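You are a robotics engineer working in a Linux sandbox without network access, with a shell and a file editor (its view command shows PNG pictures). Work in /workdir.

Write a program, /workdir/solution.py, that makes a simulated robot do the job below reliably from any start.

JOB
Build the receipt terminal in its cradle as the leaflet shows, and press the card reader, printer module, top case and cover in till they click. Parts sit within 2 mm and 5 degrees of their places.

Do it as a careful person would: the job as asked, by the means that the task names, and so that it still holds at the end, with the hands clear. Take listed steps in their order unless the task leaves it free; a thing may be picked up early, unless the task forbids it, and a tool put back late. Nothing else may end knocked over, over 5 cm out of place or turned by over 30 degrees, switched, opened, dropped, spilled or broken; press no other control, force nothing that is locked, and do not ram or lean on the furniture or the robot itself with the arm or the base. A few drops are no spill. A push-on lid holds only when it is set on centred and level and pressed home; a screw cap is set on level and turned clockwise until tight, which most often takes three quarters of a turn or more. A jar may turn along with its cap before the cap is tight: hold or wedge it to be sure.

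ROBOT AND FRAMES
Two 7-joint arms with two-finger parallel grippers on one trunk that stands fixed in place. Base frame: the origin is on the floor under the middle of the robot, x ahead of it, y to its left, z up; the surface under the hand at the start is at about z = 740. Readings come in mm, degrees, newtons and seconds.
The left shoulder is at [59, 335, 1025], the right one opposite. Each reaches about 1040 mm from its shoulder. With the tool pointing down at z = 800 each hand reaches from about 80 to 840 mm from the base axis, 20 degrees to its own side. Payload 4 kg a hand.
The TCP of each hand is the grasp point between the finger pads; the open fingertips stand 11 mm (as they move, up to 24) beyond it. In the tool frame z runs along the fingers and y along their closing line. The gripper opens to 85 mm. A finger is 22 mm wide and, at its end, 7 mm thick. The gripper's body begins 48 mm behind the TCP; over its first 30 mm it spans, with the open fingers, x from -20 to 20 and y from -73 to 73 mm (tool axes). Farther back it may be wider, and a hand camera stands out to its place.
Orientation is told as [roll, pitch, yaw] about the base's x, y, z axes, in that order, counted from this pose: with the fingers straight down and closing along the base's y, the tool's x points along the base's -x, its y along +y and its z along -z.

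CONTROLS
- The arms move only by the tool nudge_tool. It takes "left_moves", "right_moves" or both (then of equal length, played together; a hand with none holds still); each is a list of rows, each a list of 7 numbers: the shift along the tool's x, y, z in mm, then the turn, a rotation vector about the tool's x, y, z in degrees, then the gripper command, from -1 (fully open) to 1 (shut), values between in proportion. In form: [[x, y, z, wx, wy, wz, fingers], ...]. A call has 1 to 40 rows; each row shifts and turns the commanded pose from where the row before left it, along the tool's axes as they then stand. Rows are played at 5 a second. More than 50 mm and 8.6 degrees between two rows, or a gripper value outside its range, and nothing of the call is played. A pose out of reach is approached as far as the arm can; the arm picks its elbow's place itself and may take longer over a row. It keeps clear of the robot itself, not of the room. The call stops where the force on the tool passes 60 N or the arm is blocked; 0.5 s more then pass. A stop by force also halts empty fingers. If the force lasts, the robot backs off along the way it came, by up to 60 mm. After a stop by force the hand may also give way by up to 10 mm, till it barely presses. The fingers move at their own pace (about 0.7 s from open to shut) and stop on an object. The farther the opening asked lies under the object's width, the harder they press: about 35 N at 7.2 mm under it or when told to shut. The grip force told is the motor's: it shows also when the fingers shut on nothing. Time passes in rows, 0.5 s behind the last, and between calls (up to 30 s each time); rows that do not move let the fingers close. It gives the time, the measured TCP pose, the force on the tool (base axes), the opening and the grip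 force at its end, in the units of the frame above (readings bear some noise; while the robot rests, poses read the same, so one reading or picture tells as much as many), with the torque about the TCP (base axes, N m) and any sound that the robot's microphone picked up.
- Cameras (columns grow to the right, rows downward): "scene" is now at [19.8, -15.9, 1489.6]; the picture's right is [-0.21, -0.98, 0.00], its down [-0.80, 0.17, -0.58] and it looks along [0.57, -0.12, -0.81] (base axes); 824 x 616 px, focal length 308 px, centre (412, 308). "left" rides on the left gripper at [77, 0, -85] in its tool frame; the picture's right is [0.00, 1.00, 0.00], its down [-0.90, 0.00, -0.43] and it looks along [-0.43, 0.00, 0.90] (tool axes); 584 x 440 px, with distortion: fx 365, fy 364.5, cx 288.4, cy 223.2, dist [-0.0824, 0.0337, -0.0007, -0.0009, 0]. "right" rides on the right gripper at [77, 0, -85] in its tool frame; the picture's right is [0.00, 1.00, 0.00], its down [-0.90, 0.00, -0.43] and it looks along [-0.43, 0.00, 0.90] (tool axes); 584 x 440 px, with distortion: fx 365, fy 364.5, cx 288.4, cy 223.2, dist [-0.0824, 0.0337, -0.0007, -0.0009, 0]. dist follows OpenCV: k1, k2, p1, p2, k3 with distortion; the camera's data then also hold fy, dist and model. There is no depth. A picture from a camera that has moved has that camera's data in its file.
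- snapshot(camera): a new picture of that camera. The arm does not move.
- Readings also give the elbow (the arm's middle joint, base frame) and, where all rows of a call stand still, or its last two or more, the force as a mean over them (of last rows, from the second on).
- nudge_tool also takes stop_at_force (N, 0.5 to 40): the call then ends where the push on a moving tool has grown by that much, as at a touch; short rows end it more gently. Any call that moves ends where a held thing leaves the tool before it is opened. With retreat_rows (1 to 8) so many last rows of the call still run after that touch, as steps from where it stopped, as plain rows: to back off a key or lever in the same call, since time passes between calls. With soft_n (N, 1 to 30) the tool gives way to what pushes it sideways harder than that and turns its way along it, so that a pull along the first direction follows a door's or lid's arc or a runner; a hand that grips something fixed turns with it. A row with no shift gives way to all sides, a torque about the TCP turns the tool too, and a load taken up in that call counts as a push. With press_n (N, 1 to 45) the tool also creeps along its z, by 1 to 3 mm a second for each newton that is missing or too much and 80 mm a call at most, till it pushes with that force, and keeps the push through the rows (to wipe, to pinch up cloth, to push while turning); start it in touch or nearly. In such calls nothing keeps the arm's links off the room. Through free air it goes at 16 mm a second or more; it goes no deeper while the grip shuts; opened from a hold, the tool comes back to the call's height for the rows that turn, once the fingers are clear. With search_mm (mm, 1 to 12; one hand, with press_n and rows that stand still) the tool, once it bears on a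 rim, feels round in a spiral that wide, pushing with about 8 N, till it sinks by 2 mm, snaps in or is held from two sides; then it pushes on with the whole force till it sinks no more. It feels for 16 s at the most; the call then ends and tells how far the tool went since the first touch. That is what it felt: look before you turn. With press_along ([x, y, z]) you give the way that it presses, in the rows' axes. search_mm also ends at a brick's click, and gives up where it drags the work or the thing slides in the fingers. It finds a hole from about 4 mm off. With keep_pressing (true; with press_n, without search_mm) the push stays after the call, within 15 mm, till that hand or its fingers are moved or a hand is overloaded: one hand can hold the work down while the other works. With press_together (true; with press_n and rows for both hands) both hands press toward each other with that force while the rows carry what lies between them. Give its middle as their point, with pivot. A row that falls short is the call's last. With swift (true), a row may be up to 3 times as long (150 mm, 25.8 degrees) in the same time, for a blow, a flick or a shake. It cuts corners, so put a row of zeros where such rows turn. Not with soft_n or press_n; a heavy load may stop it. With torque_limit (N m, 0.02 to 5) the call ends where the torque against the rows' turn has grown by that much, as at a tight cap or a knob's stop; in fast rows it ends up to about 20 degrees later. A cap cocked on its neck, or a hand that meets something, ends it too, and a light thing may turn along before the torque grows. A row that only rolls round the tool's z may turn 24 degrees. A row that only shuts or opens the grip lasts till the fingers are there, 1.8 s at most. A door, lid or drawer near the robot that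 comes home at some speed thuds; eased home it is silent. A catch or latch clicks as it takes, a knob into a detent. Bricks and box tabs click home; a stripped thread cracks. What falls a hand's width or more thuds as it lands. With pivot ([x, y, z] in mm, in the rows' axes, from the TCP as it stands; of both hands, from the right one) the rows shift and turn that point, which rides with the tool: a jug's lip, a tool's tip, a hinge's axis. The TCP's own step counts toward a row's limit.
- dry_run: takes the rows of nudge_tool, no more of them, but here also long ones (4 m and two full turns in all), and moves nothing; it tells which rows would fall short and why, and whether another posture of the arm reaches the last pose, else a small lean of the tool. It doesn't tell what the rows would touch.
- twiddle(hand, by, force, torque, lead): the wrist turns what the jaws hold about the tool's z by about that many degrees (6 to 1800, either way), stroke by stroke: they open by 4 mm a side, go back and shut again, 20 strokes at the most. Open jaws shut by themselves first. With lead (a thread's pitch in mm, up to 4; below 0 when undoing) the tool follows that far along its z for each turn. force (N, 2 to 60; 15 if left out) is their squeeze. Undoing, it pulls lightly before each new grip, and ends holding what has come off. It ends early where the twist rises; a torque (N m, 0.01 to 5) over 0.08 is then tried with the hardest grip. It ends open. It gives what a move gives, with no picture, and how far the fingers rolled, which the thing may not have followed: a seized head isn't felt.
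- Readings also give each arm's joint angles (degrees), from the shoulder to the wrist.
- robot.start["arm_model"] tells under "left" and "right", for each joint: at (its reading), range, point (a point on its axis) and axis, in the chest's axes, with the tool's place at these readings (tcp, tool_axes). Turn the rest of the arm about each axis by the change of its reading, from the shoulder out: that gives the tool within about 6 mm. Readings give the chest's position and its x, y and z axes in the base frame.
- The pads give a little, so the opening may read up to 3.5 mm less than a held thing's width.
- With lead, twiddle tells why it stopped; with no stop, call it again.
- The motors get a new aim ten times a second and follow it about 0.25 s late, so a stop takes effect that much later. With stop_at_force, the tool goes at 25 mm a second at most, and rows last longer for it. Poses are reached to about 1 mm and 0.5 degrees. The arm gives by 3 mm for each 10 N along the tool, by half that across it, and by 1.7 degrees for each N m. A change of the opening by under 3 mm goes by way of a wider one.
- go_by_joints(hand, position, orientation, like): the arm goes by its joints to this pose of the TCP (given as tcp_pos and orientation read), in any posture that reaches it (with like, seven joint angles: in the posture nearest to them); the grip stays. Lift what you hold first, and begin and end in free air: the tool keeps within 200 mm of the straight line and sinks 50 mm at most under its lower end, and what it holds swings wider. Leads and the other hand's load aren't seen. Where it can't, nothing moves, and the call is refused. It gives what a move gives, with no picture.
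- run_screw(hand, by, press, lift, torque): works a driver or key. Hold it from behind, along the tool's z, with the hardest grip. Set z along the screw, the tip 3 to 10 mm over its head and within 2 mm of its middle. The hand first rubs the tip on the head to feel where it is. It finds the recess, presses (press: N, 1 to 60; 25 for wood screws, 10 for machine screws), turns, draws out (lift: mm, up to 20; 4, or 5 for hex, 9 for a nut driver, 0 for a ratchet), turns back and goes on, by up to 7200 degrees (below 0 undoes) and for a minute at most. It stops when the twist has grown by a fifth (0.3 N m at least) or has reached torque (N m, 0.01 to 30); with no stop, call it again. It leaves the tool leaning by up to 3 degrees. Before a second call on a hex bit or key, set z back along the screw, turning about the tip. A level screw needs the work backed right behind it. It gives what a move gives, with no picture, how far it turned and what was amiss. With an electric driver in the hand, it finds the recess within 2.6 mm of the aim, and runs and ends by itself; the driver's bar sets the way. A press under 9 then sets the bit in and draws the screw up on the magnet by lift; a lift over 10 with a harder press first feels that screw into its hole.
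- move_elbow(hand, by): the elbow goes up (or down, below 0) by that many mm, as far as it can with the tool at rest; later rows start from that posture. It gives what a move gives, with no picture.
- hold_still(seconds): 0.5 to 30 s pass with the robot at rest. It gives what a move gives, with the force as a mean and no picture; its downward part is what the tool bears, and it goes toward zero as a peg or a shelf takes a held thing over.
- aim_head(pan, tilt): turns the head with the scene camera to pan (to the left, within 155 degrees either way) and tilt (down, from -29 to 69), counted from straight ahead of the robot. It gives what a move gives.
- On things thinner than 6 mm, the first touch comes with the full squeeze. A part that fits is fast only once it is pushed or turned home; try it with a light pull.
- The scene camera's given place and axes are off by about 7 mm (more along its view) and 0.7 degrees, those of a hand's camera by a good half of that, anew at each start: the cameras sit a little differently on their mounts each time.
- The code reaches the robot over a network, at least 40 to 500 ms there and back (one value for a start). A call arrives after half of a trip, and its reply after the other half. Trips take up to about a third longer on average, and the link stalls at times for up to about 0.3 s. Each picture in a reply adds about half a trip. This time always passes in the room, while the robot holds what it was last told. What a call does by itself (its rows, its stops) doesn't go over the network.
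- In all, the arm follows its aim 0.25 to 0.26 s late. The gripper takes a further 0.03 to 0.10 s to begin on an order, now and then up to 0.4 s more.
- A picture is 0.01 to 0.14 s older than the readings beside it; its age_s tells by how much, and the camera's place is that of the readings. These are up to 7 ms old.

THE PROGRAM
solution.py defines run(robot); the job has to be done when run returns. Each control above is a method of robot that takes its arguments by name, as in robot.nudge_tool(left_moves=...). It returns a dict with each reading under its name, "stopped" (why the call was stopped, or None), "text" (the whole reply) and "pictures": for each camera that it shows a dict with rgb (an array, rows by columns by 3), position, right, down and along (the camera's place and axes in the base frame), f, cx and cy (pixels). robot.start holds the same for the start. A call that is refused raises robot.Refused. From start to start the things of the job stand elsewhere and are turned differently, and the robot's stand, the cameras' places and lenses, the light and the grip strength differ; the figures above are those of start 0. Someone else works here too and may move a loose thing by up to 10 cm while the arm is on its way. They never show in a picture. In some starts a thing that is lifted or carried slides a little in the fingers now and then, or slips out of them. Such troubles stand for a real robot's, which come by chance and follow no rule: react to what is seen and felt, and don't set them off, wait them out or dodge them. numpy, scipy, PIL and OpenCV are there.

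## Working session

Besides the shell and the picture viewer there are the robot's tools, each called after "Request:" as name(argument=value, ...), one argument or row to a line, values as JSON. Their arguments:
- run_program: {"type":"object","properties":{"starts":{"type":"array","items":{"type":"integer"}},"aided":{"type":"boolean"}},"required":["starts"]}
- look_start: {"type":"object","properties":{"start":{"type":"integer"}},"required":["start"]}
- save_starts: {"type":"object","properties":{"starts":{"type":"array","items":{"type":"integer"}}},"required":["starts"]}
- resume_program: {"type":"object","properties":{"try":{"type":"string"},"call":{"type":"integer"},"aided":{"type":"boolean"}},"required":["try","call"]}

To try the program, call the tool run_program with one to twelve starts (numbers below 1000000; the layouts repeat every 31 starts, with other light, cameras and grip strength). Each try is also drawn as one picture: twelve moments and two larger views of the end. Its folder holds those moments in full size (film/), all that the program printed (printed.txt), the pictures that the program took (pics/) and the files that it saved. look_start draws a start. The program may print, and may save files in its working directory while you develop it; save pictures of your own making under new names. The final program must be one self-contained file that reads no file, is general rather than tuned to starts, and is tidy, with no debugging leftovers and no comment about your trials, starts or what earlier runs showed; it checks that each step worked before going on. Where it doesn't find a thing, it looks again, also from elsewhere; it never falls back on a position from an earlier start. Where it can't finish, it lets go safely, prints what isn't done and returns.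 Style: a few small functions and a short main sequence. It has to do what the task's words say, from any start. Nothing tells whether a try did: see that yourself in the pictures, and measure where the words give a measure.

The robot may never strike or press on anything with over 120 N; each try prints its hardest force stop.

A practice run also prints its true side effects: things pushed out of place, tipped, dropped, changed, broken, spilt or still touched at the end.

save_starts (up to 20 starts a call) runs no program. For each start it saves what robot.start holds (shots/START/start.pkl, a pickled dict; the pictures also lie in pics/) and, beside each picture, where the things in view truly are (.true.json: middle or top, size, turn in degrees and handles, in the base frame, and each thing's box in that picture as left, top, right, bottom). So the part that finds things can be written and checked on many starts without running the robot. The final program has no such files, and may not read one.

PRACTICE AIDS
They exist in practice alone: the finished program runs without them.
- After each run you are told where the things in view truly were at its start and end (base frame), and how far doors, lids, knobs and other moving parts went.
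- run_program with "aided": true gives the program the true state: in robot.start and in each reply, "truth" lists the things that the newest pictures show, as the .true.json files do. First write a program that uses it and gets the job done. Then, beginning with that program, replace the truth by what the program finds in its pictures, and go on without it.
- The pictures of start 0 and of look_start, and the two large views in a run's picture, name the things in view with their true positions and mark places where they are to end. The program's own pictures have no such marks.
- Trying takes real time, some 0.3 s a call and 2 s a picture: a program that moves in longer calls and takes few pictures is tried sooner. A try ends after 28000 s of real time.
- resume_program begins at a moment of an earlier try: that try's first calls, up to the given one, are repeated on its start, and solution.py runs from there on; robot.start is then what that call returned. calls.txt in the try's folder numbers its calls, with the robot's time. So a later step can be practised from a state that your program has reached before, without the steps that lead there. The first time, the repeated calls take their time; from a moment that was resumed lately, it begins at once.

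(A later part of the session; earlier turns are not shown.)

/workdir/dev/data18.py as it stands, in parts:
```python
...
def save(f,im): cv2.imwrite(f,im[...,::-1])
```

Request:
run_program(
  starts=[131,132,133,134,135,136,137,138,139,140,141,142],
)

```text
start 131: the program ran to its end; ended at 673 s after 366 calls; force stops 0; side effects: none; picture: runs/038_start131/film.png
truly, at the start (base frame, mm): green battery middle [406.0, -89.0, 749.0], turned 37.0 degrees; main board middle [643.0, 130.0, 757.0], turned -83.0 degrees; keypad middle [677.0, -284.0, 746.0], turned -175.0 degrees; display middle [605.0, -139.0, 745.0], turned -78.0 degrees; small paper roll middle [515.0, 222.0, 755.0], turned 175.0 degrees; card reader middle [616.0, 257.0, 745.0], turned 44.0 degrees; terminal printer module middle [819.0, 282.0, 756.0], turned -103.0 degrees; top case middle [528.0, -305.0, 756.0], turned -166.0 degrees; printer cover middle [710.0, -152.0, 757.0], turned -4.0 degrees; bottom case middle [595.0, 10.0, 765.0], turned -90.0 degrees; board rest middle [643.0, 130.0, 747.0], turned 5.0 degrees; module nest middle [555.0, -525.0, 750.0], turned -86.0 degrees; pink display cloth middle [844.0, -312.0, 760.0]; roll rest middle [700.0, 280.0, 744.0], turned 0.0 degrees
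truly, at the end (base frame, mm): keypad middle [527.0, 11.0, 782.0], turned -90.0 degrees; display middle [592.0, 11.0, 781.0], turned 90.0 degrees; small paper roll middle [673.0, 10.0, 770.0], turned -90.0 degrees; terminal printer module middle [665.0, 11.0, 767.0], turned -90.0 degrees; top case middle [560.0, 11.0, 786.0], turned -90.0 degrees; printer cover middle [665.0, 11.0, 788.0], turned -90.0 degrees; module nest middle [555.0, -525.0, 750.0], turned -86.0 degrees; bare printer module middle [678.0, -570.0, 756.0], turned 82.0 degrees; roll rest middle [700.0, 280.0, 744.0], turned 0.0 degrees; board rest middle [643.0, 130.0, 747.0], turned 5.0 degrees
The terminal is built.

start 132: the program ran to its end; ended at 742 s after 364 calls; force stops 0; side effects: none; picture: runs/038_start132/film.png
truly, at the start (base frame, mm): green battery middle [398.0, 132.0, 749.0], turned 166.0 degrees; main board middle [515.0, 116.0, 757.0], turned -87.0 degrees; keypad middle [393.0, -100.0, 746.0], turned -66.0 degrees; display middle [437.0, -260.0, 745.0], turned -74.0 degrees; small paper roll middle [545.0, 193.0, 755.0], turned 92.0 degrees; card reader middle [582.0, 49.0, 745.0], turned -169.0 degrees; terminal printer module middle [691.0, 76.0, 756.0], turned 173.0 degrees; top case middle [598.0, -382.0, 756.0], turned -141.0 degrees; printer cover middle [575.0, -233.0, 757.0], turned 165.0 degrees; bottom case middle [595.0, -90.0, 765.0], turned -90.0 degrees; board rest middle [515.0, 116.0, 747.0], turned 1.0 degrees; roll rest middle [700.0, 180.0, 744.0], turned 0.0 degrees; terminal leaflet middle [889.0, -90.0, 873.0], turned -90.0 degrees
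truly, at the end (base frame, mm): keypad middle [527.0, -90.0, 782.0], turned -90.0 degrees; display middle [591.0, -91.0, 781.0], turned 90.0 degrees; small paper roll middle [672.0, -91.0, 770.0], turned -90.0 degrees; terminal printer module middle [664.0, -90.0, 767.0], turned -90.0 degrees; top case middle [559.0, -90.0, 786.0], turned -90.0 degrees; printer cover middle [664.0, -90.0, 788.0], turned -90.0 degrees; module nest middle [555.0, -625.0, 750.0], turned -86.0 degrees; board rest middle [515.0, 116.0, 747.0], turned 1.0 degrees; bare printer module middle [678.0, -670.0, 756.0], turned 82.0 degrees; bottom case middle [594.0, -90.0, 765.0], turned -90.0 degrees
The terminal is built.

start 133: the program ran to its end; ended at 662 s after 411 calls; force stops 0; side effects: none; picture: runs/038_start133/film.png
truly, at the start (base frame, mm): green battery middle [447.0, 181.0, 749.0], turned -110.0 degrees; main board middle [572.0, 113.0, 757.0], turned -92.0 degrees; keypad middle [402.0, -235.0, 746.0], turned -119.0 degrees; display middle [510.0, -361.0, 745.0], turned 148.0 degrees; small paper roll middle [552.0, 239.0, 755.0], turned -57.0 degrees; card reader middle [430.0, 51.0, 745.0], turned 161.0 degrees; terminal printer module middle [669.0, 16.0, 756.0], turned -40.0 degrees; top case middle [648.0, -370.0, 756.0], turned -169.0 degrees; printer cover middle [689.0, -220.0, 757.0], turned -159.0 degrees; bottom case middle [595.0, -90.0, 765.0], turned -90.0 degrees; board rest middle [572.0, 113.0, 747.0], turned -4.0 degrees; roll rest middle [700.0, 180.0, 744.0], turned 0.0 degrees
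truly, at the end (base frame, mm): keypad middle [528.0, -89.0, 782.0], turned -90.0 degrees; display middle [592.0, -89.0, 781.0], turned 90.0 degrees; small paper roll middle [674.0, -89.0, 770.0], turned 90.0 degrees; terminal printer module middle [665.0, -89.0, 767.0], turned -90.0 degrees; top case middle [560.0, -89.0, 786.0], turned -90.0 degrees; printer cover middle [665.0, -89.0, 788.0], turned -90.0 degrees; module nest middle [555.0, -625.0, 750.0], turned -86.0 degrees; bare printer module middle [678.0, -670.0, 756.0], turned 82.0 degrees; board rest middle [572.0, 113.0, 747.0], turned -4.0 degrees; bottom case middle [596.0, -89.0, 765.0], turned -90.0 degrees
Starting again: the card reader is not in the fingers.
The terminal is built.

start 134: the program ran to its end; ended at 940 s after 453 calls; force stops 0; side effects: none; picture: runs/038_start134/film.png
truly, at the start (base frame, mm): green battery middle [387.0, -87.0, 749.0], turned -58.0 degrees; main board middle [584.0, 77.0, 757.0], turned -64.0 degrees; keypad middle [418.0, -202.0, 746.0], turned -170.0 degrees; display middle [653.0, -299.0, 745.0], turned -143.0 degrees; small paper roll middle [734.0, 203.0, 755.0], turned -85.0 degrees; card reader middle [522.0, -251.0, 745.0], turned 75.0 degrees; terminal printer module middle [730.0, 39.0, 756.0], turned -112.0 degrees; top case middle [518.0, -435.0, 756.0], turned 71.0 degrees; printer cover middle [775.0, -274.0, 757.0], turned -87.0 degrees; bottom case middle [645.0, -140.0, 765.0], turned -90.0 degrees; roll rest middle [750.0, 130.0, 744.0], turned 0.0 degrees
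truly, at the end (base frame, mm): keypad middle [578.0, -139.0, 782.0], turned -90.0 degrees; display middle [642.0, -139.0, 781.0], turned -90.0 degrees; small paper roll middle [724.0, -139.0, 770.0], turned -90.0 degrees; top case middle [610.0, -139.0, 786.0], turned -90.0 degrees; printer cover middle [715.0, -139.0, 788.0], turned -90.0 degrees; module nest middle [605.0, -675.0, 750.0], turned -86.0 degrees; bottom case middle [646.0, -139.0, 765.0], turned -90.0 degrees
Starting again: the battery has slipped out.
The terminal is built.

start 135: the program ran to its end; ended at 723 s after 428 calls; force stops 0; side effects: none; picture: runs/038_start135/film.png
truly, at the start (base frame, mm): green battery middle [727.0, 174.0, 749.0], turned -84.0 degrees; main board middle [468.0, 280.0, 757.0], turned -74.0 degrees; keypad middle [463.0, -78.0, 746.0], turned -15.0 degrees; display middle [399.0, 144.0, 745.0], turned -149.0 degrees; small paper roll middle [611.0, 359.0, 755.0], turned 171.0 degrees; card reader middle [597.0, -59.0, 745.0], turned 81.0 degrees; terminal printer module middle [635.0, 239.0, 756.0], turned -97.0 degrees; top case middle [387.0, -223.0, 756.0], turned 137.0 degrees; printer cover middle [701.0, -182.0, 757.0], turned 172.0 degrees; bottom case middle [595.0, 60.0, 765.0], turned -90.0 degrees; roll rest middle [700.0, 330.0, 744.0], turned 0.0 degrees
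truly, at the end (base frame, mm): keypad middle [527.0, 60.0, 782.0], turned -90.0 degrees; display middle [592.0, 61.0, 781.0], turned -90.0 degrees; small paper roll middle [673.0, 60.0, 770.0], turned -90.0 degrees; terminal printer module middle [665.0, 61.0, 767.0], turned -90.0 degrees; top case middle [560.0, 60.0, 786.0], turned -90.0 degrees; printer cover middle [665.0, 61.0, 788.0], turned -90.0 degrees; module nest middle [555.0, -475.0, 750.0], turned -86.0 degrees; board rest middle [468.0, 280.0, 747.0], turned 14.0 degrees; bare printer module middle [678.0, -520.0, 756.0], turned 82.0 degrees; roll rest middle [700.0, 330.0, 744.0], turned 0.0 degrees
Starting again: the top case has slipped out.
The terminal is built.

start 136: the program ran to its end; ended at 781 s after 408 calls; force stops 0; side effects: none; picture: runs/038_start136/film.png
truly, at the start (base frame, mm): green battery middle [662.0, 258.0, 749.0], turned 131.0 degrees; main board middle [534.0, 121.0, 757.0], turned -89.0 degrees; keypad middle [386.0, -113.0, 746.0], turned 149.0 degrees; display middle [625.0, -399.0, 745.0], turned -6.0 degrees; small paper roll middle [542.0, 235.0, 755.0], turned -82.0 degrees; card reader middle [603.0, 15.0, 745.0], turned -24.0 degrees; terminal printer module middle [698.0, 51.0, 756.0], turned -71.0 degrees; top case middle [488.0, -379.0, 756.0], turned -164.0 degrees; printer cover middle [656.0, -229.0, 757.0], turned -76.0 degrees; board rest middle [534.0, 121.0, 747.0], turned -1.0 degrees; roll rest middle [700.0, 180.0, 744.0], turned 0.0 degrees; bottom case middle [595.0, -90.0, 765.0], turned -90.0 degrees
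truly, at the end (base frame, mm): keypad middle [527.0, -90.0, 782.0], turned -90.0 degrees; display middle [593.0, -89.0, 781.0], turned -90.0 degrees; small paper roll middle [673.0, -90.0, 770.0], turned 90.0 degrees; terminal printer module middle [665.0, -89.0, 767.0], turned -90.0 degrees; top case middle [560.0, -89.0, 786.0], turned -90.0 degrees; printer cover middle [665.0, -89.0, 788.0], turned -90.0 degrees; module nest middle [555.0, -625.0, 750.0], turned -86.0 degrees; board rest middle [534.0, 121.0, 747.0], turned -1.0 degrees; bare printer module middle [678.0, -670.0, 756.0], turned 82.0 degrees; bottom case middle [595.0, -89.0, 765.0], turned -90.0 degrees
Starting again: the top case is not in the fingers.
The terminal is built.

start 137: the program ran to its end; ended at 1006 s after 541 calls; force stops 0; side effects: none; picture: runs/038_start137/film.png
truly, at the start (base frame, mm): green battery middle [487.0, 99.0, 749.0], turned 21.0 degrees; main board middle [618.0, 147.0, 757.0], turned -69.0 degrees; keypad middle [456.0, -15.0, 746.0], turned -124.0 degrees; display middle [618.0, -175.0, 745.0], turned -111.0 degrees; small paper roll middle [841.0, 211.0, 755.0], turned 23.0 degrees; card reader middle [593.0, 247.0, 745.0], turned 70.0 degrees; terminal printer module middle [742.0, 113.0, 756.0], turned 7.0 degrees; top case middle [657.0, -339.0, 756.0], turned 141.0 degrees; printer cover middle [760.0, -172.0, 757.0], turned -81.0 degrees; bottom case middle [645.0, -40.0, 765.0], turned -90.0 degrees; roll rest middle [750.0, 230.0, 744.0], turned 0.0 degrees
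truly, at the end (base frame, mm): keypad middle [577.0, -41.0, 782.0], turned -90.0 degrees; display middle [642.0, -40.0, 781.0], turned 90.0 degrees; small paper roll middle [723.0, -40.0, 770.0], turned -90.0 degrees; top case middle [610.0, -40.0, 786.0], turned -90.0 degrees; printer cover middle [715.0, -40.0, 788.0], turned -90.0 degrees; module nest middle [605.0, -575.0, 750.0], turned -86.0 degrees; board rest middle [618.0, 147.0, 747.0], turned 19.0 degrees; bare printer module middle [728.0, -620.0, 756.0], turned 82.0 degrees
Starting again: the keypad has slipped out.
Starting again: the display has slipped out.
The terminal is built.

start 138: the program ran to its end; ended at 721 s after 409 calls; force stops 0; side effects: none; picture: runs/038_start138/film.png
truly, at the start (base frame, mm): green battery middle [588.0, 350.0, 749.0], turned 121.0 degrees; main board middle [625.0, 243.0, 757.0], turned -81.0 degrees; keypad middle [461.0, 69.0, 746.0], turned -81.0 degrees; display middle [501.0, -140.0, 745.0], turned 73.0 degrees; small paper roll middle [764.0, 209.0, 755.0], turned -6.0 degrees; card reader middle [483.0, 183.0, 745.0], turned -68.0 degrees; terminal printer module middle [669.0, 119.0, 756.0], turned -141.0 degrees; top case middle [514.0, -266.0, 756.0], turned 68.0 degrees; printer cover middle [661.0, -135.0, 757.0], turned -108.0 degrees; board rest middle [625.0, 243.0, 747.0], turned 7.0 degrees; bottom case middle [645.0, 10.0, 765.0], turned -90.0 degrees; roll rest middle [750.0, 280.0, 744.0], turned 0.0 degrees
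truly, at the end (base frame, mm): keypad middle [577.0, 11.0, 782.0], turned -90.0 degrees; display middle [641.0, 10.0, 781.0], turned -90.0 degrees; small paper roll middle [723.0, 10.0, 770.0], turned 90.0 degrees; terminal printer module middle [714.0, 10.0, 767.0], turned -90.0 degrees; top case middle [609.0, 10.0, 786.0], turned -90.0 degrees; printer cover middle [714.0, 10.0, 788.0], turned -90.0 degrees; module nest middle [605.0, -525.0, 750.0], turned -86.0 degrees; board rest middle [625.0, 242.0, 747.0], turned 7.0 degrees; bare printer module middle [728.0, -570.0, 756.0], turned 82.0 degrees; roll rest middle [750.0, 280.0, 744.0], turned 0.0 degrees
The terminal is built.

start 139: the program ran to its end; ended at 732 s after 398 calls; force stops 0; side effects: none; picture: runs/038_start139/film.png
truly, at the start (base frame, mm): green battery middle [369.0, -20.0, 749.0], turned -26.0 degrees; main board middle [458.0, 142.0, 757.0], turned -94.0 degrees; keypad middle [535.0, -175.0, 746.0], turned -147.0 degrees; display middle [646.0, 150.0, 745.0], turned 88.0 degrees; small paper roll middle [520.0, 347.0, 755.0], turned -57.0 degrees; card reader middle [529.0, 247.0, 745.0], turned -73.0 degrees; terminal printer module middle [745.0, 186.0, 756.0], turned -95.0 degrees; top case middle [432.0, -314.0, 756.0], turned -123.0 degrees; printer cover middle [678.0, -125.0, 757.0], turned -159.0 degrees; roll rest middle [700.0, 280.0, 744.0], turned 0.0 degrees; bottom case middle [595.0, 10.0, 765.0], turned -90.0 degrees; yellow display cloth middle [815.0, 465.0, 754.0]; module nest middle [555.0, -525.0, 750.0], turned -86.0 degrees; pink display cloth middle [845.0, -310.0, 759.0]
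truly, at the end (base frame, mm): keypad middle [528.0, 11.0, 782.0], turned -90.0 degrees; display middle [592.0, 11.0, 781.0], turned -90.0 degrees; small paper roll middle [674.0, 11.0, 770.0], turned 90.0 degrees; terminal printer module middle [665.0, 11.0, 767.0], turned -90.0 degrees; top case middle [560.0, 11.0, 786.0], turned -90.0 degrees; printer cover middle [665.0, 11.0, 788.0], turned -90.0 degrees; module nest middle [555.0, -525.0, 750.0], turned -86.0 degrees; bare printer module middle [678.0, -570.0, 756.0], turned 82.0 degrees; board rest middle [458.0, 142.0, 747.0], turned -6.0 degrees; roll rest middle [700.0, 280.0, 744.0], turned 0.0 degrees
The terminal is built.

start 140: the program ran to its end; ended at 1330 s after 647 calls; force stops 0; side effects: none; picture: runs/038_start140/film.png
truly, at the start (base frame, mm): green battery middle [713.0, 70.0, 749.0], turned -103.0 degrees; main board middle [517.0, 117.0, 757.0], turned -58.0 degrees; keypad middle [388.0, -137.0, 746.0], turned -172.0 degrees; display middle [581.0, -171.0, 745.0], turned -141.0 degrees; small paper roll middle [682.0, 130.0, 755.0], turned 6.0 degrees; card reader middle [637.0, 192.0, 745.0], turned 117.0 degrees; terminal printer module middle [804.0, 235.0, 756.0], turned 74.0 degrees; top case middle [662.0, -322.0, 756.0], turned 118.0 degrees; printer cover middle [695.0, -171.0, 757.0], turned -79.0 degrees; roll rest middle [700.0, 230.0, 744.0], turned 0.0 degrees; bottom case middle [595.0, -40.0, 765.0], turned -90.0 degrees
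truly, at the end (base frame, mm): keypad middle [528.0, -39.0, 782.0], turned -90.0 degrees; display middle [593.0, -39.0, 781.0], turned 90.0 degrees; small paper roll middle [674.0, -39.0, 770.0], turned 90.0 degrees; terminal printer module middle [665.0, -39.0, 767.0], turned -90.0 degrees; top case middle [560.0, -39.0, 786.0], turned -90.0 degrees; printer cover middle [665.0, -39.0, 788.0], turned -90.0 degrees; module nest middle [555.0, -575.0, 750.0], turned -86.0 degrees; bare printer module middle [678.0, -620.0, 756.0], turned 82.0 degrees; board rest middle [517.0, 117.0, 747.0], turned 30.0 degrees; roll rest middle [700.0, 230.0, 744.0], turned 0.0 degrees
Starting again: the card reader is not in the fingers.
Starting again: the battery has slipped out.
Starting again: the keypad has slipped out.
Starting again: the display has slipped out.
Starting again: the display has slipped out.
Starting again: the display has slipped out.
The terminal is built.

start 141: the program ran to its end; ended at 998 s after 536 calls; force stops 0; side effects: none; picture: runs/038_start141/film.png
truly, at the start (base frame, mm): green battery middle [590.0, -210.0, 749.0], turned -23.0 degrees; main board middle [543.0, 149.0, 757.0], turned -95.0 degrees; keypad middle [400.0, 44.0, 746.0], turned -102.0 degrees; display middle [473.0, -262.0, 745.0], turned 68.0 degrees; small paper roll middle [408.0, -37.0, 755.0], turned -5.0 degrees; card reader middle [706.0, 275.0, 745.0], turned -141.0 degrees; terminal printer module middle [721.0, 84.0, 756.0], turned 134.0 degrees; top case middle [637.0, -407.0, 756.0], turned 152.0 degrees; printer cover middle [678.0, -251.0, 757.0], turned -99.0 degrees; bottom case middle [595.0, -90.0, 765.0], turned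 -90.0 degrees; roll rest middle [700.0, 180.0, 744.0], turned 0.0 degrees
truly, at the end (base frame, mm): main board middle [560.0, -90.0, 773.0], turned -90.0 degrees; keypad middle [528.0, -90.0, 782.0], turned -90.0 degrees; display middle [592.0, -89.0, 781.0], turned 90.0 degrees; terminal printer module middle [665.0, -89.0, 767.0], turned -90.0 degrees; top case middle [560.0, -89.0, 786.0], turned -90.0 degrees; printer cover middle [665.0, -89.0, 788.0], turned -89.0 degrees; module nest middle [555.0, -625.0, 750.0], turned -86.0 degrees; board rest middle [543.0, 149.0, 747.0], turned -7.0 degrees; bare printer module middle [678.0, -670.0, 756.0], turned 82.0 degrees
Starting again: the printer module has slipped out.
Starting again: the display has slipped out.
The terminal is built.

start 142: the program ran to its end; ended at 756 s after 474 calls; force stops 0; side effects: none; picture: runs/038_start142/film.png
truly, at the start (base frame, mm): green battery middle [529.0, 94.0, 749.0], turned 123.0 degrees; main board middle [565.0, 175.0, 757.0], turned -88.0 degrees; keypad middle [422.0, -166.0, 746.0], turned -39.0 degrees; display middle [558.0, -186.0, 745.0], turned -131.0 degrees; small paper roll middle [530.0, 308.0, 755.0], turned -147.0 degrees; card reader middle [368.0, -39.0, 745.0], turned 74.0 degrees; terminal printer module middle [718.0, 140.0, 756.0], turned -157.0 degrees; top case middle [511.0, -345.0, 756.0], turned -79.0 degrees; printer cover middle [683.0, -270.0, 757.0], turned 120.0 degrees; bottom case middle [595.0, -40.0, 765.0], turned -90.0 degrees; board rest middle [565.0, 175.0, 747.0], turned 0.0 degrees; roll rest middle [700.0, 230.0, 744.0], turned 0.0 degrees
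truly, at the end (base frame, mm): keypad middle [526.0, -41.0, 782.0], turned -90.0 degrees; display middle [591.0, -41.0, 781.0], turned -90.0 degrees; small paper roll middle [672.0, -40.0, 770.0], turned -90.0 degrees; terminal printer module middle [664.0, -41.0, 767.0], turned -90.0 degrees; top case middle [559.0, -41.0, 786.0], turned -90.0 degrees; printer cover middle [664.0, -41.0, 788.0], turned -90.0 degrees; module nest middle [555.0, -575.0, 750.0], turned -86.0 degrees; board rest middle [565.0, 175.0, 747.0], turned 0.0 degrees; bare printer module middle [678.0, -620.0, 756.0], turned 82.0 degrees; roll rest middle [700.0, 230.0, 744.0], turned 0.0 degrees
Starting again: the cover has slipped out.
The terminal is built.
```

View /workdir/runs/038_start141/film.png

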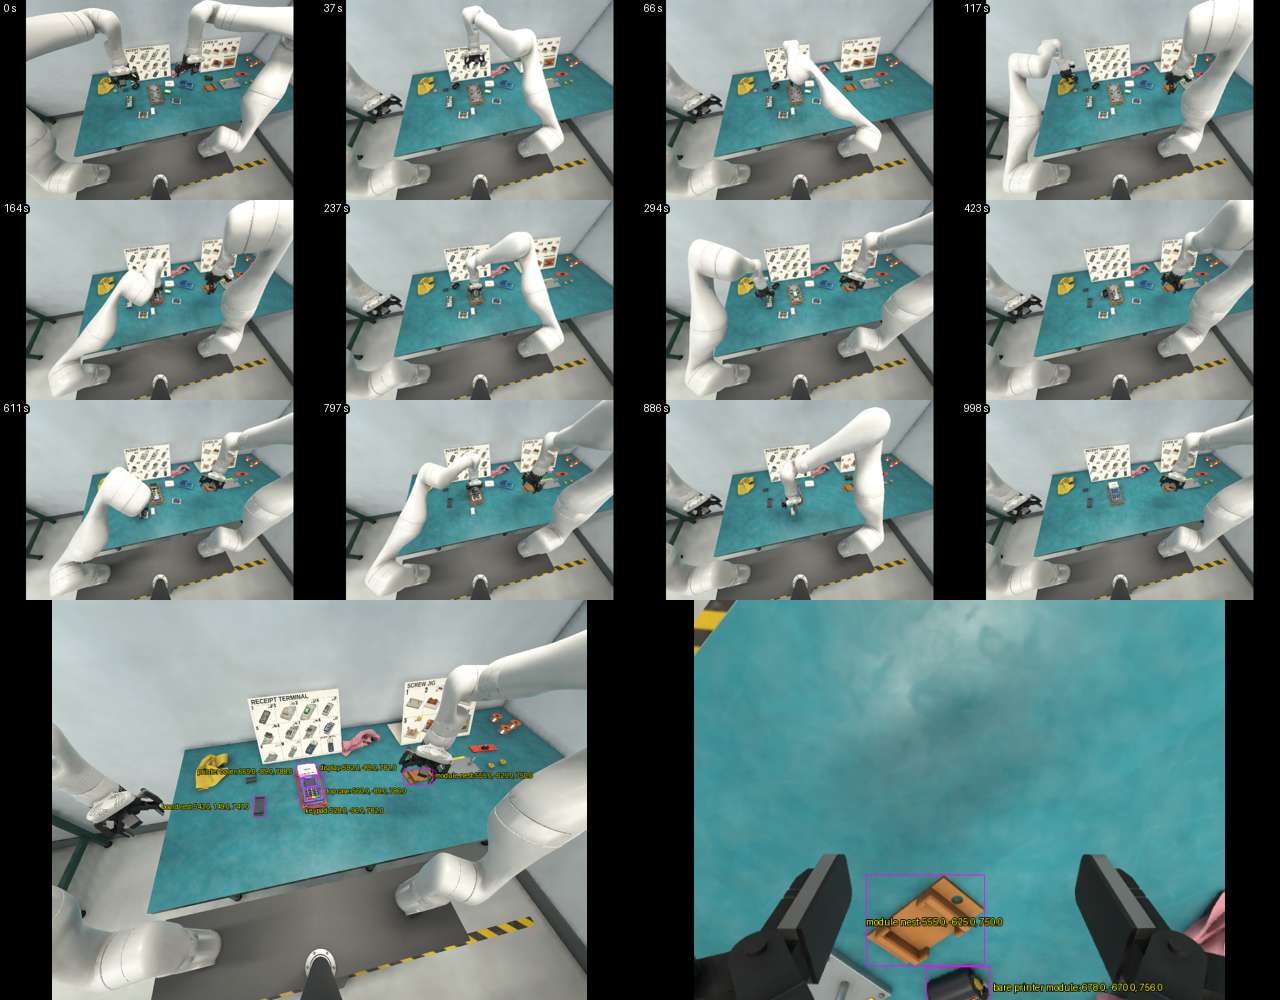

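```bash
cd /workdir; ls runs/038_start141 runs/038_start141/film; ls runs/038_start141/pics | tail -40; cat runs/038_start141/printed.txt; df -h . | tail -1
```

```text
runs/038_start141:
calls.txt
film
film.png
pics
printed.txt
solution.py

runs/038_start141/film:
00_0s.png
01_37s.png
02_66s.png
03_117s.png
04_164s.png
05_237s.png
06_294s.png
07_423s.png
08_611s.png
09_797s.png
10_886s.png
11_998s.png
488_right.json
488_right.png
491_right.json
491_right.png
497_right.json
497_right.png
502_right.json
502_right.png
512_right.json
512_right.png
515_right.json
515_right.png
518_right.json
518_right.png
522_right.json
522_right.png
525_right.json
525_right.png
531_right.json
531_right.png
536_right.json
536_right.png
547_right.json
547_right.png
551_right.json
551_right.png
554_right.json
554_right.png
557_right.json
557_right.png
560_right.json
560_right.png
567_right.json
567_right.png
572_right.json
572_right.png
583_right.json
583_right.png
586_right.json
586_right.png
Starting again: the printer module has slipped out.
Starting again: the display has slipped out.
The terminal is built.
/dev/vda        252G  5.0G   77G   7% /
```

```bash
cd /workdir; python - <<'E'
from PIL import Image
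n=[522,525,547,551,583,586]
W=Image.new('RGB',(584*3,440*2))
for i,k in enumerate(n): W.paste(Image.open(f'runs/038_start141/pics/{k}_right.png'),(584*(i%3),440*(i//3)))
W.save('v/m141.png')
E
```

```text
(no output)
```

View /workdir/v/m141.png

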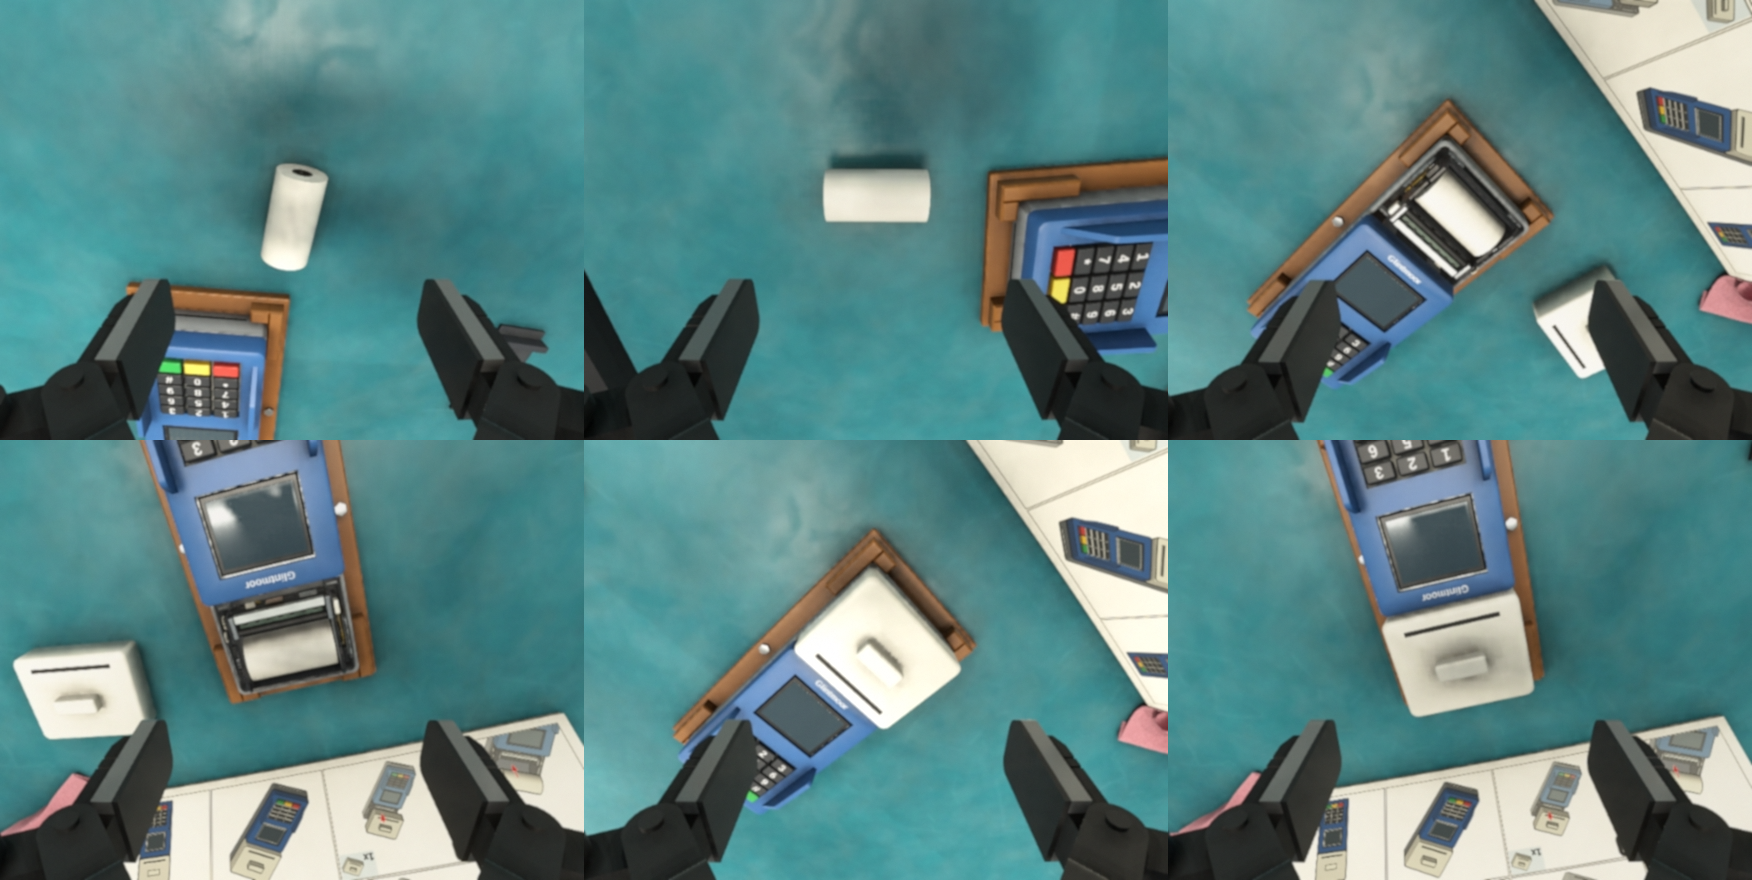

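```bash
cd /workdir; cp -r dev /tmp/dev_bak_1305; ls -la runs/036_start125 runs/036_start123; grep -n '##\|askew \|level' runs/036_start125/trace.txt | cut -c1-220 | sed -n 1,200p | tail -75; cat dev/mkresume.py dev/resume.py
```

```text
runs/036_start123:
total 1548
drwxr-xr-x   2 agent agent    4096 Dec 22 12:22 .
drwxr-xr-x 149 agent agent    4096 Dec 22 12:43 ..
-rw-r--r--   1 agent agent   24410 Jan  1  1970 calls.txt
-rw-r--r--   1 agent agent 1370548 Jan  1  1970 film.png
-rw-r--r--   1 agent agent     441 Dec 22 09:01 printed.txt
-rw-r--r--   1 agent agent   86800 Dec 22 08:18 solution.py
-rw-r--r--   1 agent agent   83554 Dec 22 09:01 trace.txt

runs/036_start125:
total 1436
drwxr-xr-x   2 agent agent    4096 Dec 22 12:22 .
drwxr-xr-x 149 agent agent    4096 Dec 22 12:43 ..
-rw-r--r--   1 agent agent   13359 Jan  1  1970 calls.txt
-rw-r--r--   1 agent agent 1300525 Jan  1  1970 film.png
-rw-r--r--   1 agent agent    1013 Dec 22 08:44 printed.txt
-rw-r--r--   1 agent agent   86800 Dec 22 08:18 solution.py
-rw-r--r--   1 agent agent   48453 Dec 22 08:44 trace.txt
67:## plan card reader left 25 Grip [-0.  0. -1.] 0 [-12. -19.   0.] [-23.  -0.   0.] [395.13  29.99 740.     0.     0.     0.  ]
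78:## Starting again: the card reader has slipped out.
93:askew card reader [779.29  21.68 740.5   -1.17  -0.94  56.98] 0.92
96:level [779.18  21.79 740.     0.     0.    57.26] 0.91
97:## plan card reader left 25 Grip [-0.  0. -1.] 0 [-12. -19.   0.] [-23.  -0.   0.] [395.13  29.99 740.     0.     0.     0.  ]
130:## plan card reader right 0 Grip [0.  0.  3.5] 0 [ 0. -0.  0.] [ 0. -0.  0.] seat
150:## DROP card reader 33
151:## Starting again: dropped on purpose.
166:askew card reader [574.31 -88.68 754.12   1.28  -9.94   8.32] 0.87
169:level [573.48 -88.85 740.     0.     0.     8.29] 0.0
170:## plan card reader left 161 Grip [ -0.  -12.    2.5] 0 [  1. -10.   0.] [-1. -0.  0.] [395.13  29.99 740.     0.     0.     0.  ]
177:## Starting again: the fingers met something at the card reader.
194:askew card reader [574.51 -89.05 754.23   0.74 -10.36   7.61] 0.87
197:level [573.64 -89.17 740.     0.     0.     7.63] 0.0
198:## plan card reader left 169 Grip [ -0. -12.  -1.] 0 [  1. -10.   0.] [-0. -0.  0.] [395.13  29.99 740.     0.     0.     0.  ]
235:## plan card reader right 0 Grip [0.  0.  3.5] 0 [ 0. -0.  0.] [ 0. -0.  0.] seat
290:## plan battery right 0 Grip [-7.   0.   7.5] 1 [ 0. -0.  0.] [ 0. -0.  0.] seat
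303:## DROP battery 29
304:## Starting again: dropped on purpose.
319:askew battery [ 625.15 -103.05  766.11  -49.45    7.59  -16.48] 0.81
322:level [629.76 -97.89 740.     0.     0.   -17.62] 0.34
323:## plan battery right 37 Grip [ 0.  -9.5  7.5] 0 [-14.   4.   0.] [-30. -17.   0.] [ 435.08  -10.01  740.     -0.     -0.   -150.  ]
356:## plan battery right 0 Grip [-7.   0.   7.5] 1 [ 0. -0.  0.] [ 0. -0.  0.] seat
406:## plan main board right 0 Grip [ 0  0 -4] 1 [ 0. -0.  0.] [ 0. -0.  0.] seat
420:## DROP main board 34
421:## Starting again: dropped on purpose.
436:askew main board [ 599.02 -146.94  760.01   44.07   -0.76   -0.81] 0.75
439:level [ 598.41 -148.09  754.      0.      0.     -1.69] 0.45
440:## plan main board right 456 Grip [-38.   -2.5   3.5] 2 [-46.   1.   0.] [-46.   0.   0.] [395.1   -7.58 759.9   44.08  -0.43   0.  ]
447:## Starting again: the fingers met something at the main board.
462:askew main board [ 598.93 -147.28  760.24   44.22   -0.75   -0.89] 0.76
465:level [ 598.65 -148.44  754.      0.      0.     -2.15] 0.44
466:## plan main board right 445 Grip [-38.   -2.5   3.5] 2 [-46.   1.   0.] [-46.   0.   0.] [395.1   -7.57 759.91  44.22  -0.38   0.  ]
473:## Starting again: the fingers met something at the main board.
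488:askew main board [ 598.87 -147.35  759.85   44.27   -0.61   -0.87] 0.76
491:level [ 598.57 -148.45  754.      0.      0.     -2.26] 0.44
492:## plan main board right 483 Grip [-38.   -6.    3.5] 2 [-45.   9.   0.] [-45.   9.   0.] [395.09  -7.57 759.8   44.27  -0.26   0.  ]
499:## Starting again: the fingers met something at the main board.
514:askew main board [ 599.05 -147.17  760.14   44.19   -0.66   -0.81] 0.77
517:level [ 598.8  -148.25  754.      0.      0.     -2.19] 0.44
518:## plan main board right 478 Grip [-38.   -2.5   3.5] 2 [-46.   1.   0.] [-46.   0.   0.] [395.09  -7.57 759.85  44.19  -0.34   0.  ]
524:## Starting again: the fingers met something at the main board.
539:askew main board [ 599.02 -147.43  759.7    43.74   -0.58   -0.79] 0.78
542:level [ 598.74 -148.66  754.      0.      0.     -2.1 ] 0.45
543:## plan main board right 541 Grip [-38.   -6.    3.5] 2 [-46.   9.   0.] [-46.   9.   0.] [395.09  -7.59 759.62  43.74  -0.26   0.  ]
550:## Starting again: the fingers met something at the main board.
565:askew main board [ 598.87 -147.57  759.89   43.99   -0.7    -0.75] 0.76
568:level [ 598.53 -148.65  754.      0.      0.     -2.08] 0.44
569:## plan main board right 535 Grip [-38.   -6.    3.5] 2 [-46.   9.   0.] [-46.   9.   0.] [395.1   -7.58 759.84  43.99  -0.39   0.  ]
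575:## Starting again: the fingers met something at the main board.
590:askew main board [ 599.12 -146.63  760.5    46.62   -1.08   -1.74] 0.73
593:level [ 598.77 -147.93  754.      0.      0.     -2.71] 0.43
594:## plan main board right 389 Grip [-0.  -2.5  3.5] 2 [-40. -31.   0.] [-39. -33.   0.] [395.09  -7.47 760.67  46.63  -0.33   0.  ]
601:## Starting again: the fingers met something at the main board.
616:askew main board [ 599.19 -145.55  761.57   49.61   -1.82   -2.62] 0.72
619:level [ 598.94 -146.62  754.      0.      0.     -3.87] 0.42
620:## plan main board right 355 Grip [-0.  -2.5  3.5] 2 [-40. -14.   0.] [-40. -16.   0.] [395.08  -7.35 761.29  49.5    0.     0.  ]
628:## Starting again: the fingers met something at the main board.
643:askew main board [ 599.07 -144.78  761.51   49.81   -1.13   -1.72] 0.72
646:level [ 598.85 -146.22  754.      0.      0.     -3.12] 0.41
647:## plan main board right 352 Grip [-0.  -2.5  3.5] 2 [-40. -15.   0.] [-40. -16.   0.] [395.08  -7.35 761.29  49.5    0.     0.  ]
657:## Starting again: the fingers met something at the main board.
672:askew main board [ 598.95 -143.54  762.47   50.87   -1.43   -1.76] 0.72
675:level [ 598.83 -143.62  754.      0.      0.     -3.4 ] 0.4
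676:## plan main board right 338 Grip [-0.  -6.   3.5] 2 [-39. -14.   0.] [-40. -16.   0.] [395.08  -7.35 761.29  49.5    0.     0.  ]
682:## Starting again: the fingers met something at the main board.
697:askew main board [ 598.43 -146.14  761.15   48.09   -0.11    0.74] 0.73
700:level [ 597.78 -147.41  754.      0.      0.     -0.28] 0.42
701:## plan main board right 386 Grip [-0.  -6.   3.5] 2 [-41. -17.   0.] [-41. -16.   0.] [395.1   -7.41 761.27  48.09  -0.44   0.  ]
708:## Starting again: the fingers met something at the main board.
717:## Stopped: the main board did not go in. Not done: main board, printer module, keypad, display, top case, paper roll, cover.
# usage: mkresume.py run askew_index  -> dev/resume.py, prints the call to resume from
import sys; sys.path.insert(0,'/workdir/dev')
from show import *
L=load(sys.argv[1]);f=L['askew'][int(sys.argv[2])];sc=dict((a,b) for a,b in f['scene'])
C={e['side']:e['C'].round(6).tolist() for e in L['pics']}
sc[f['shape']]=f['where']
open('/workdir/dev/resume.py','w').write(f'''
def get_bearings(bench):
    sc={ {a:b.round(6).tolist() for a,b in sc.items()} };C={C}
    sc={{a:pose(np.array(b)[:3,3],turn_of(np.array(b))) for a,b in sc.items()}}
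    bench.cradle,bench.case=sc['NEST'],sc['CASE'];bench.fixtures=[(BOARD_REST,sc['BOARD_REST'])];seated=True
    for h in bench.hands: h.correction=np.array(C[h.side]);h.opening=85
    for p in bench.parts:
        seated&=NAMES[id(p.shape)]!='{f['shape']}';p.where=sc[NAMES[id(p.shape)]];p.seated=seated
_install=install
def install(bench,part):
    if not part.seated: _install(bench,part)
''')
print('call',L['pics'][f['pics'][0]]['call'])

def get_bearings(bench):
    sc={'BENCH': [[1.0, 0.0, 0.0, 0.0], [0.0, 1.0, 0.0, 0.0], [0.0, 0.0, 1.0, 740.0], [0.0, 0.0, 0.0, 1.0]], 'NEST': [[0.999998, -0.001745, 0.0, 595.114738], [0.001745, 0.999998, 0.0, -39.814095], [0.0, 0.0, 1.0, 740.0], [0.0, 0.0, 0.0, 1.0]], 'CASE': [[1.0, -6.2e-05, 0.0, 594.82372], [6.2e-05, 1.0, 0.0, -39.134254], [0.0, 0.0, 1.0, 740.0], [0.0, 0.0, 0.0, 1.0]], 'BOARD_REST': [[0.999424, -0.033933, 0.0, 566.292873], [0.033933, 0.999424, 0.0, 174.637174], [0.0, 0.0, 1.0, 754.0], [0.0, 0.0, 0.0, 1.0]], 'READER': [[0.999788, -0.020396, 0.002763, 516.991736], [0.0204, 0.999791, -0.001538, -39.288904], [-0.002731, 0.001594, 0.999995, 751.581193], [0.0, 0.0, 0.0, 1.0]], 'BATTERY': [[0.999956, -0.002855, 0.008984, 579.017455], [0.002782, 0.999963, 0.008167, -40.217523], [-0.009007, -0.008141, 0.999926, 751.224718], [0.0, 0.0, 0.0, 1.0]], 'BOARD': [[0.999999, 0.000668, 0.000789, 559.702264], [-0.000659, 0.999941, -0.010854, -39.973276], [-0.000796, 0.010854, 0.999941, 770.469749], [0.0, 0.0, 0.0, 1.0]], 'PRINTER': [[0.999587, -0.00696, -0.027868, 665.803191], [0.007049, 0.99997, 0.003081, -39.562862], [0.027846, -0.003276, 0.999607, 752.064585], [0.0, 0.0, 0.0, 1.0]], 'KEYPAD': [[0.999991, -0.002535, -0.003413, 526.930971], [0.002537, 0.999997, 0.000385, -39.443978], [0.003412, -0.000394, 0.999994, 775.556613], [0.0,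 0.0, 0.0, 1.0]], 'DISPLAY': [[0.999918, -0.012778, -4.4e-05, 592.085755], [0.012778, 0.999917, -0.001544, -38.951155], [6.4e-05, 0.001544, 0.999999, 775.645547], [0.0, 0.0, 0.0, 1.0]], 'TOP_CASE': [[0.999968, -0.007796, 0.001993, 559.234699], [0.007798, 0.999969, -0.000939, -39.381325], [-0.001986, 0.000955, 0.999998, 770.544229], [0.0, 0.0, 0.0, 1.0]], 'COVER': [[-0.868006, 0.496554, 0.0, 683.092352], [-0.496554, -0.868006, 0.0, -269.614749], [0.0, 0.0, 1.0, 740.0], [0.0, 0.0, 0.0, 1.0]], 'LEAFLET': [[0.999998, -0.001745, 0.0, 595.114738], [0.001745, 0.999998, 0.0, -39.814095], [0.0, 0.0, 1.0, 740.0], [0.0, 0.0, 0.0, 1.0]], 'ROLL': [[-0.976425, 0.007012, -0.215744, 676.361282], [-0.007323, -0.999973, 0.000644, -41.190498], [-0.215733, 0.002208, 0.97645, 755.921885], [0.0, 0.0, 0.0, 1.0]]};C={'left': [[0.999947, -0.006146, -0.008259, -0.545245], [0.00621, 0.99995, 0.007837, -0.288064], [0.008211, -0.007888, 0.999935, -8.695774], [0.0, 0.0, 0.0, 1.0]], 'right': [[0.999965, -0.008364, 0.000799, -1.480995], [0.008362, 0.999962, 0.002407, -0.333659], [-0.000819, -0.002401, 0.999997, -9.098036], [0.0, 0.0, 0.0, 1.0]]}
    sc={a:pose(np.array(b)[:3,3],turn_of(np.array(b))) for a,b in sc.items()}
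    bench.cradle,bench.case=sc['NEST'],sc['CASE'];bench.fixtures=[(BOARD_REST,sc['BOARD_REST'])];seated=True
    for h in bench.hands: h.correction=np.array(C[h.side]);h.opening=85
    for p in bench.parts:
        seated&=NAMES[id(p.shape)]!='ROLL';p.where=sc[NAMES[id(p.shape)]];p.seated=seated
_install=install
def install(bench,part):
    if not part.seated: _install(bench,part)
```

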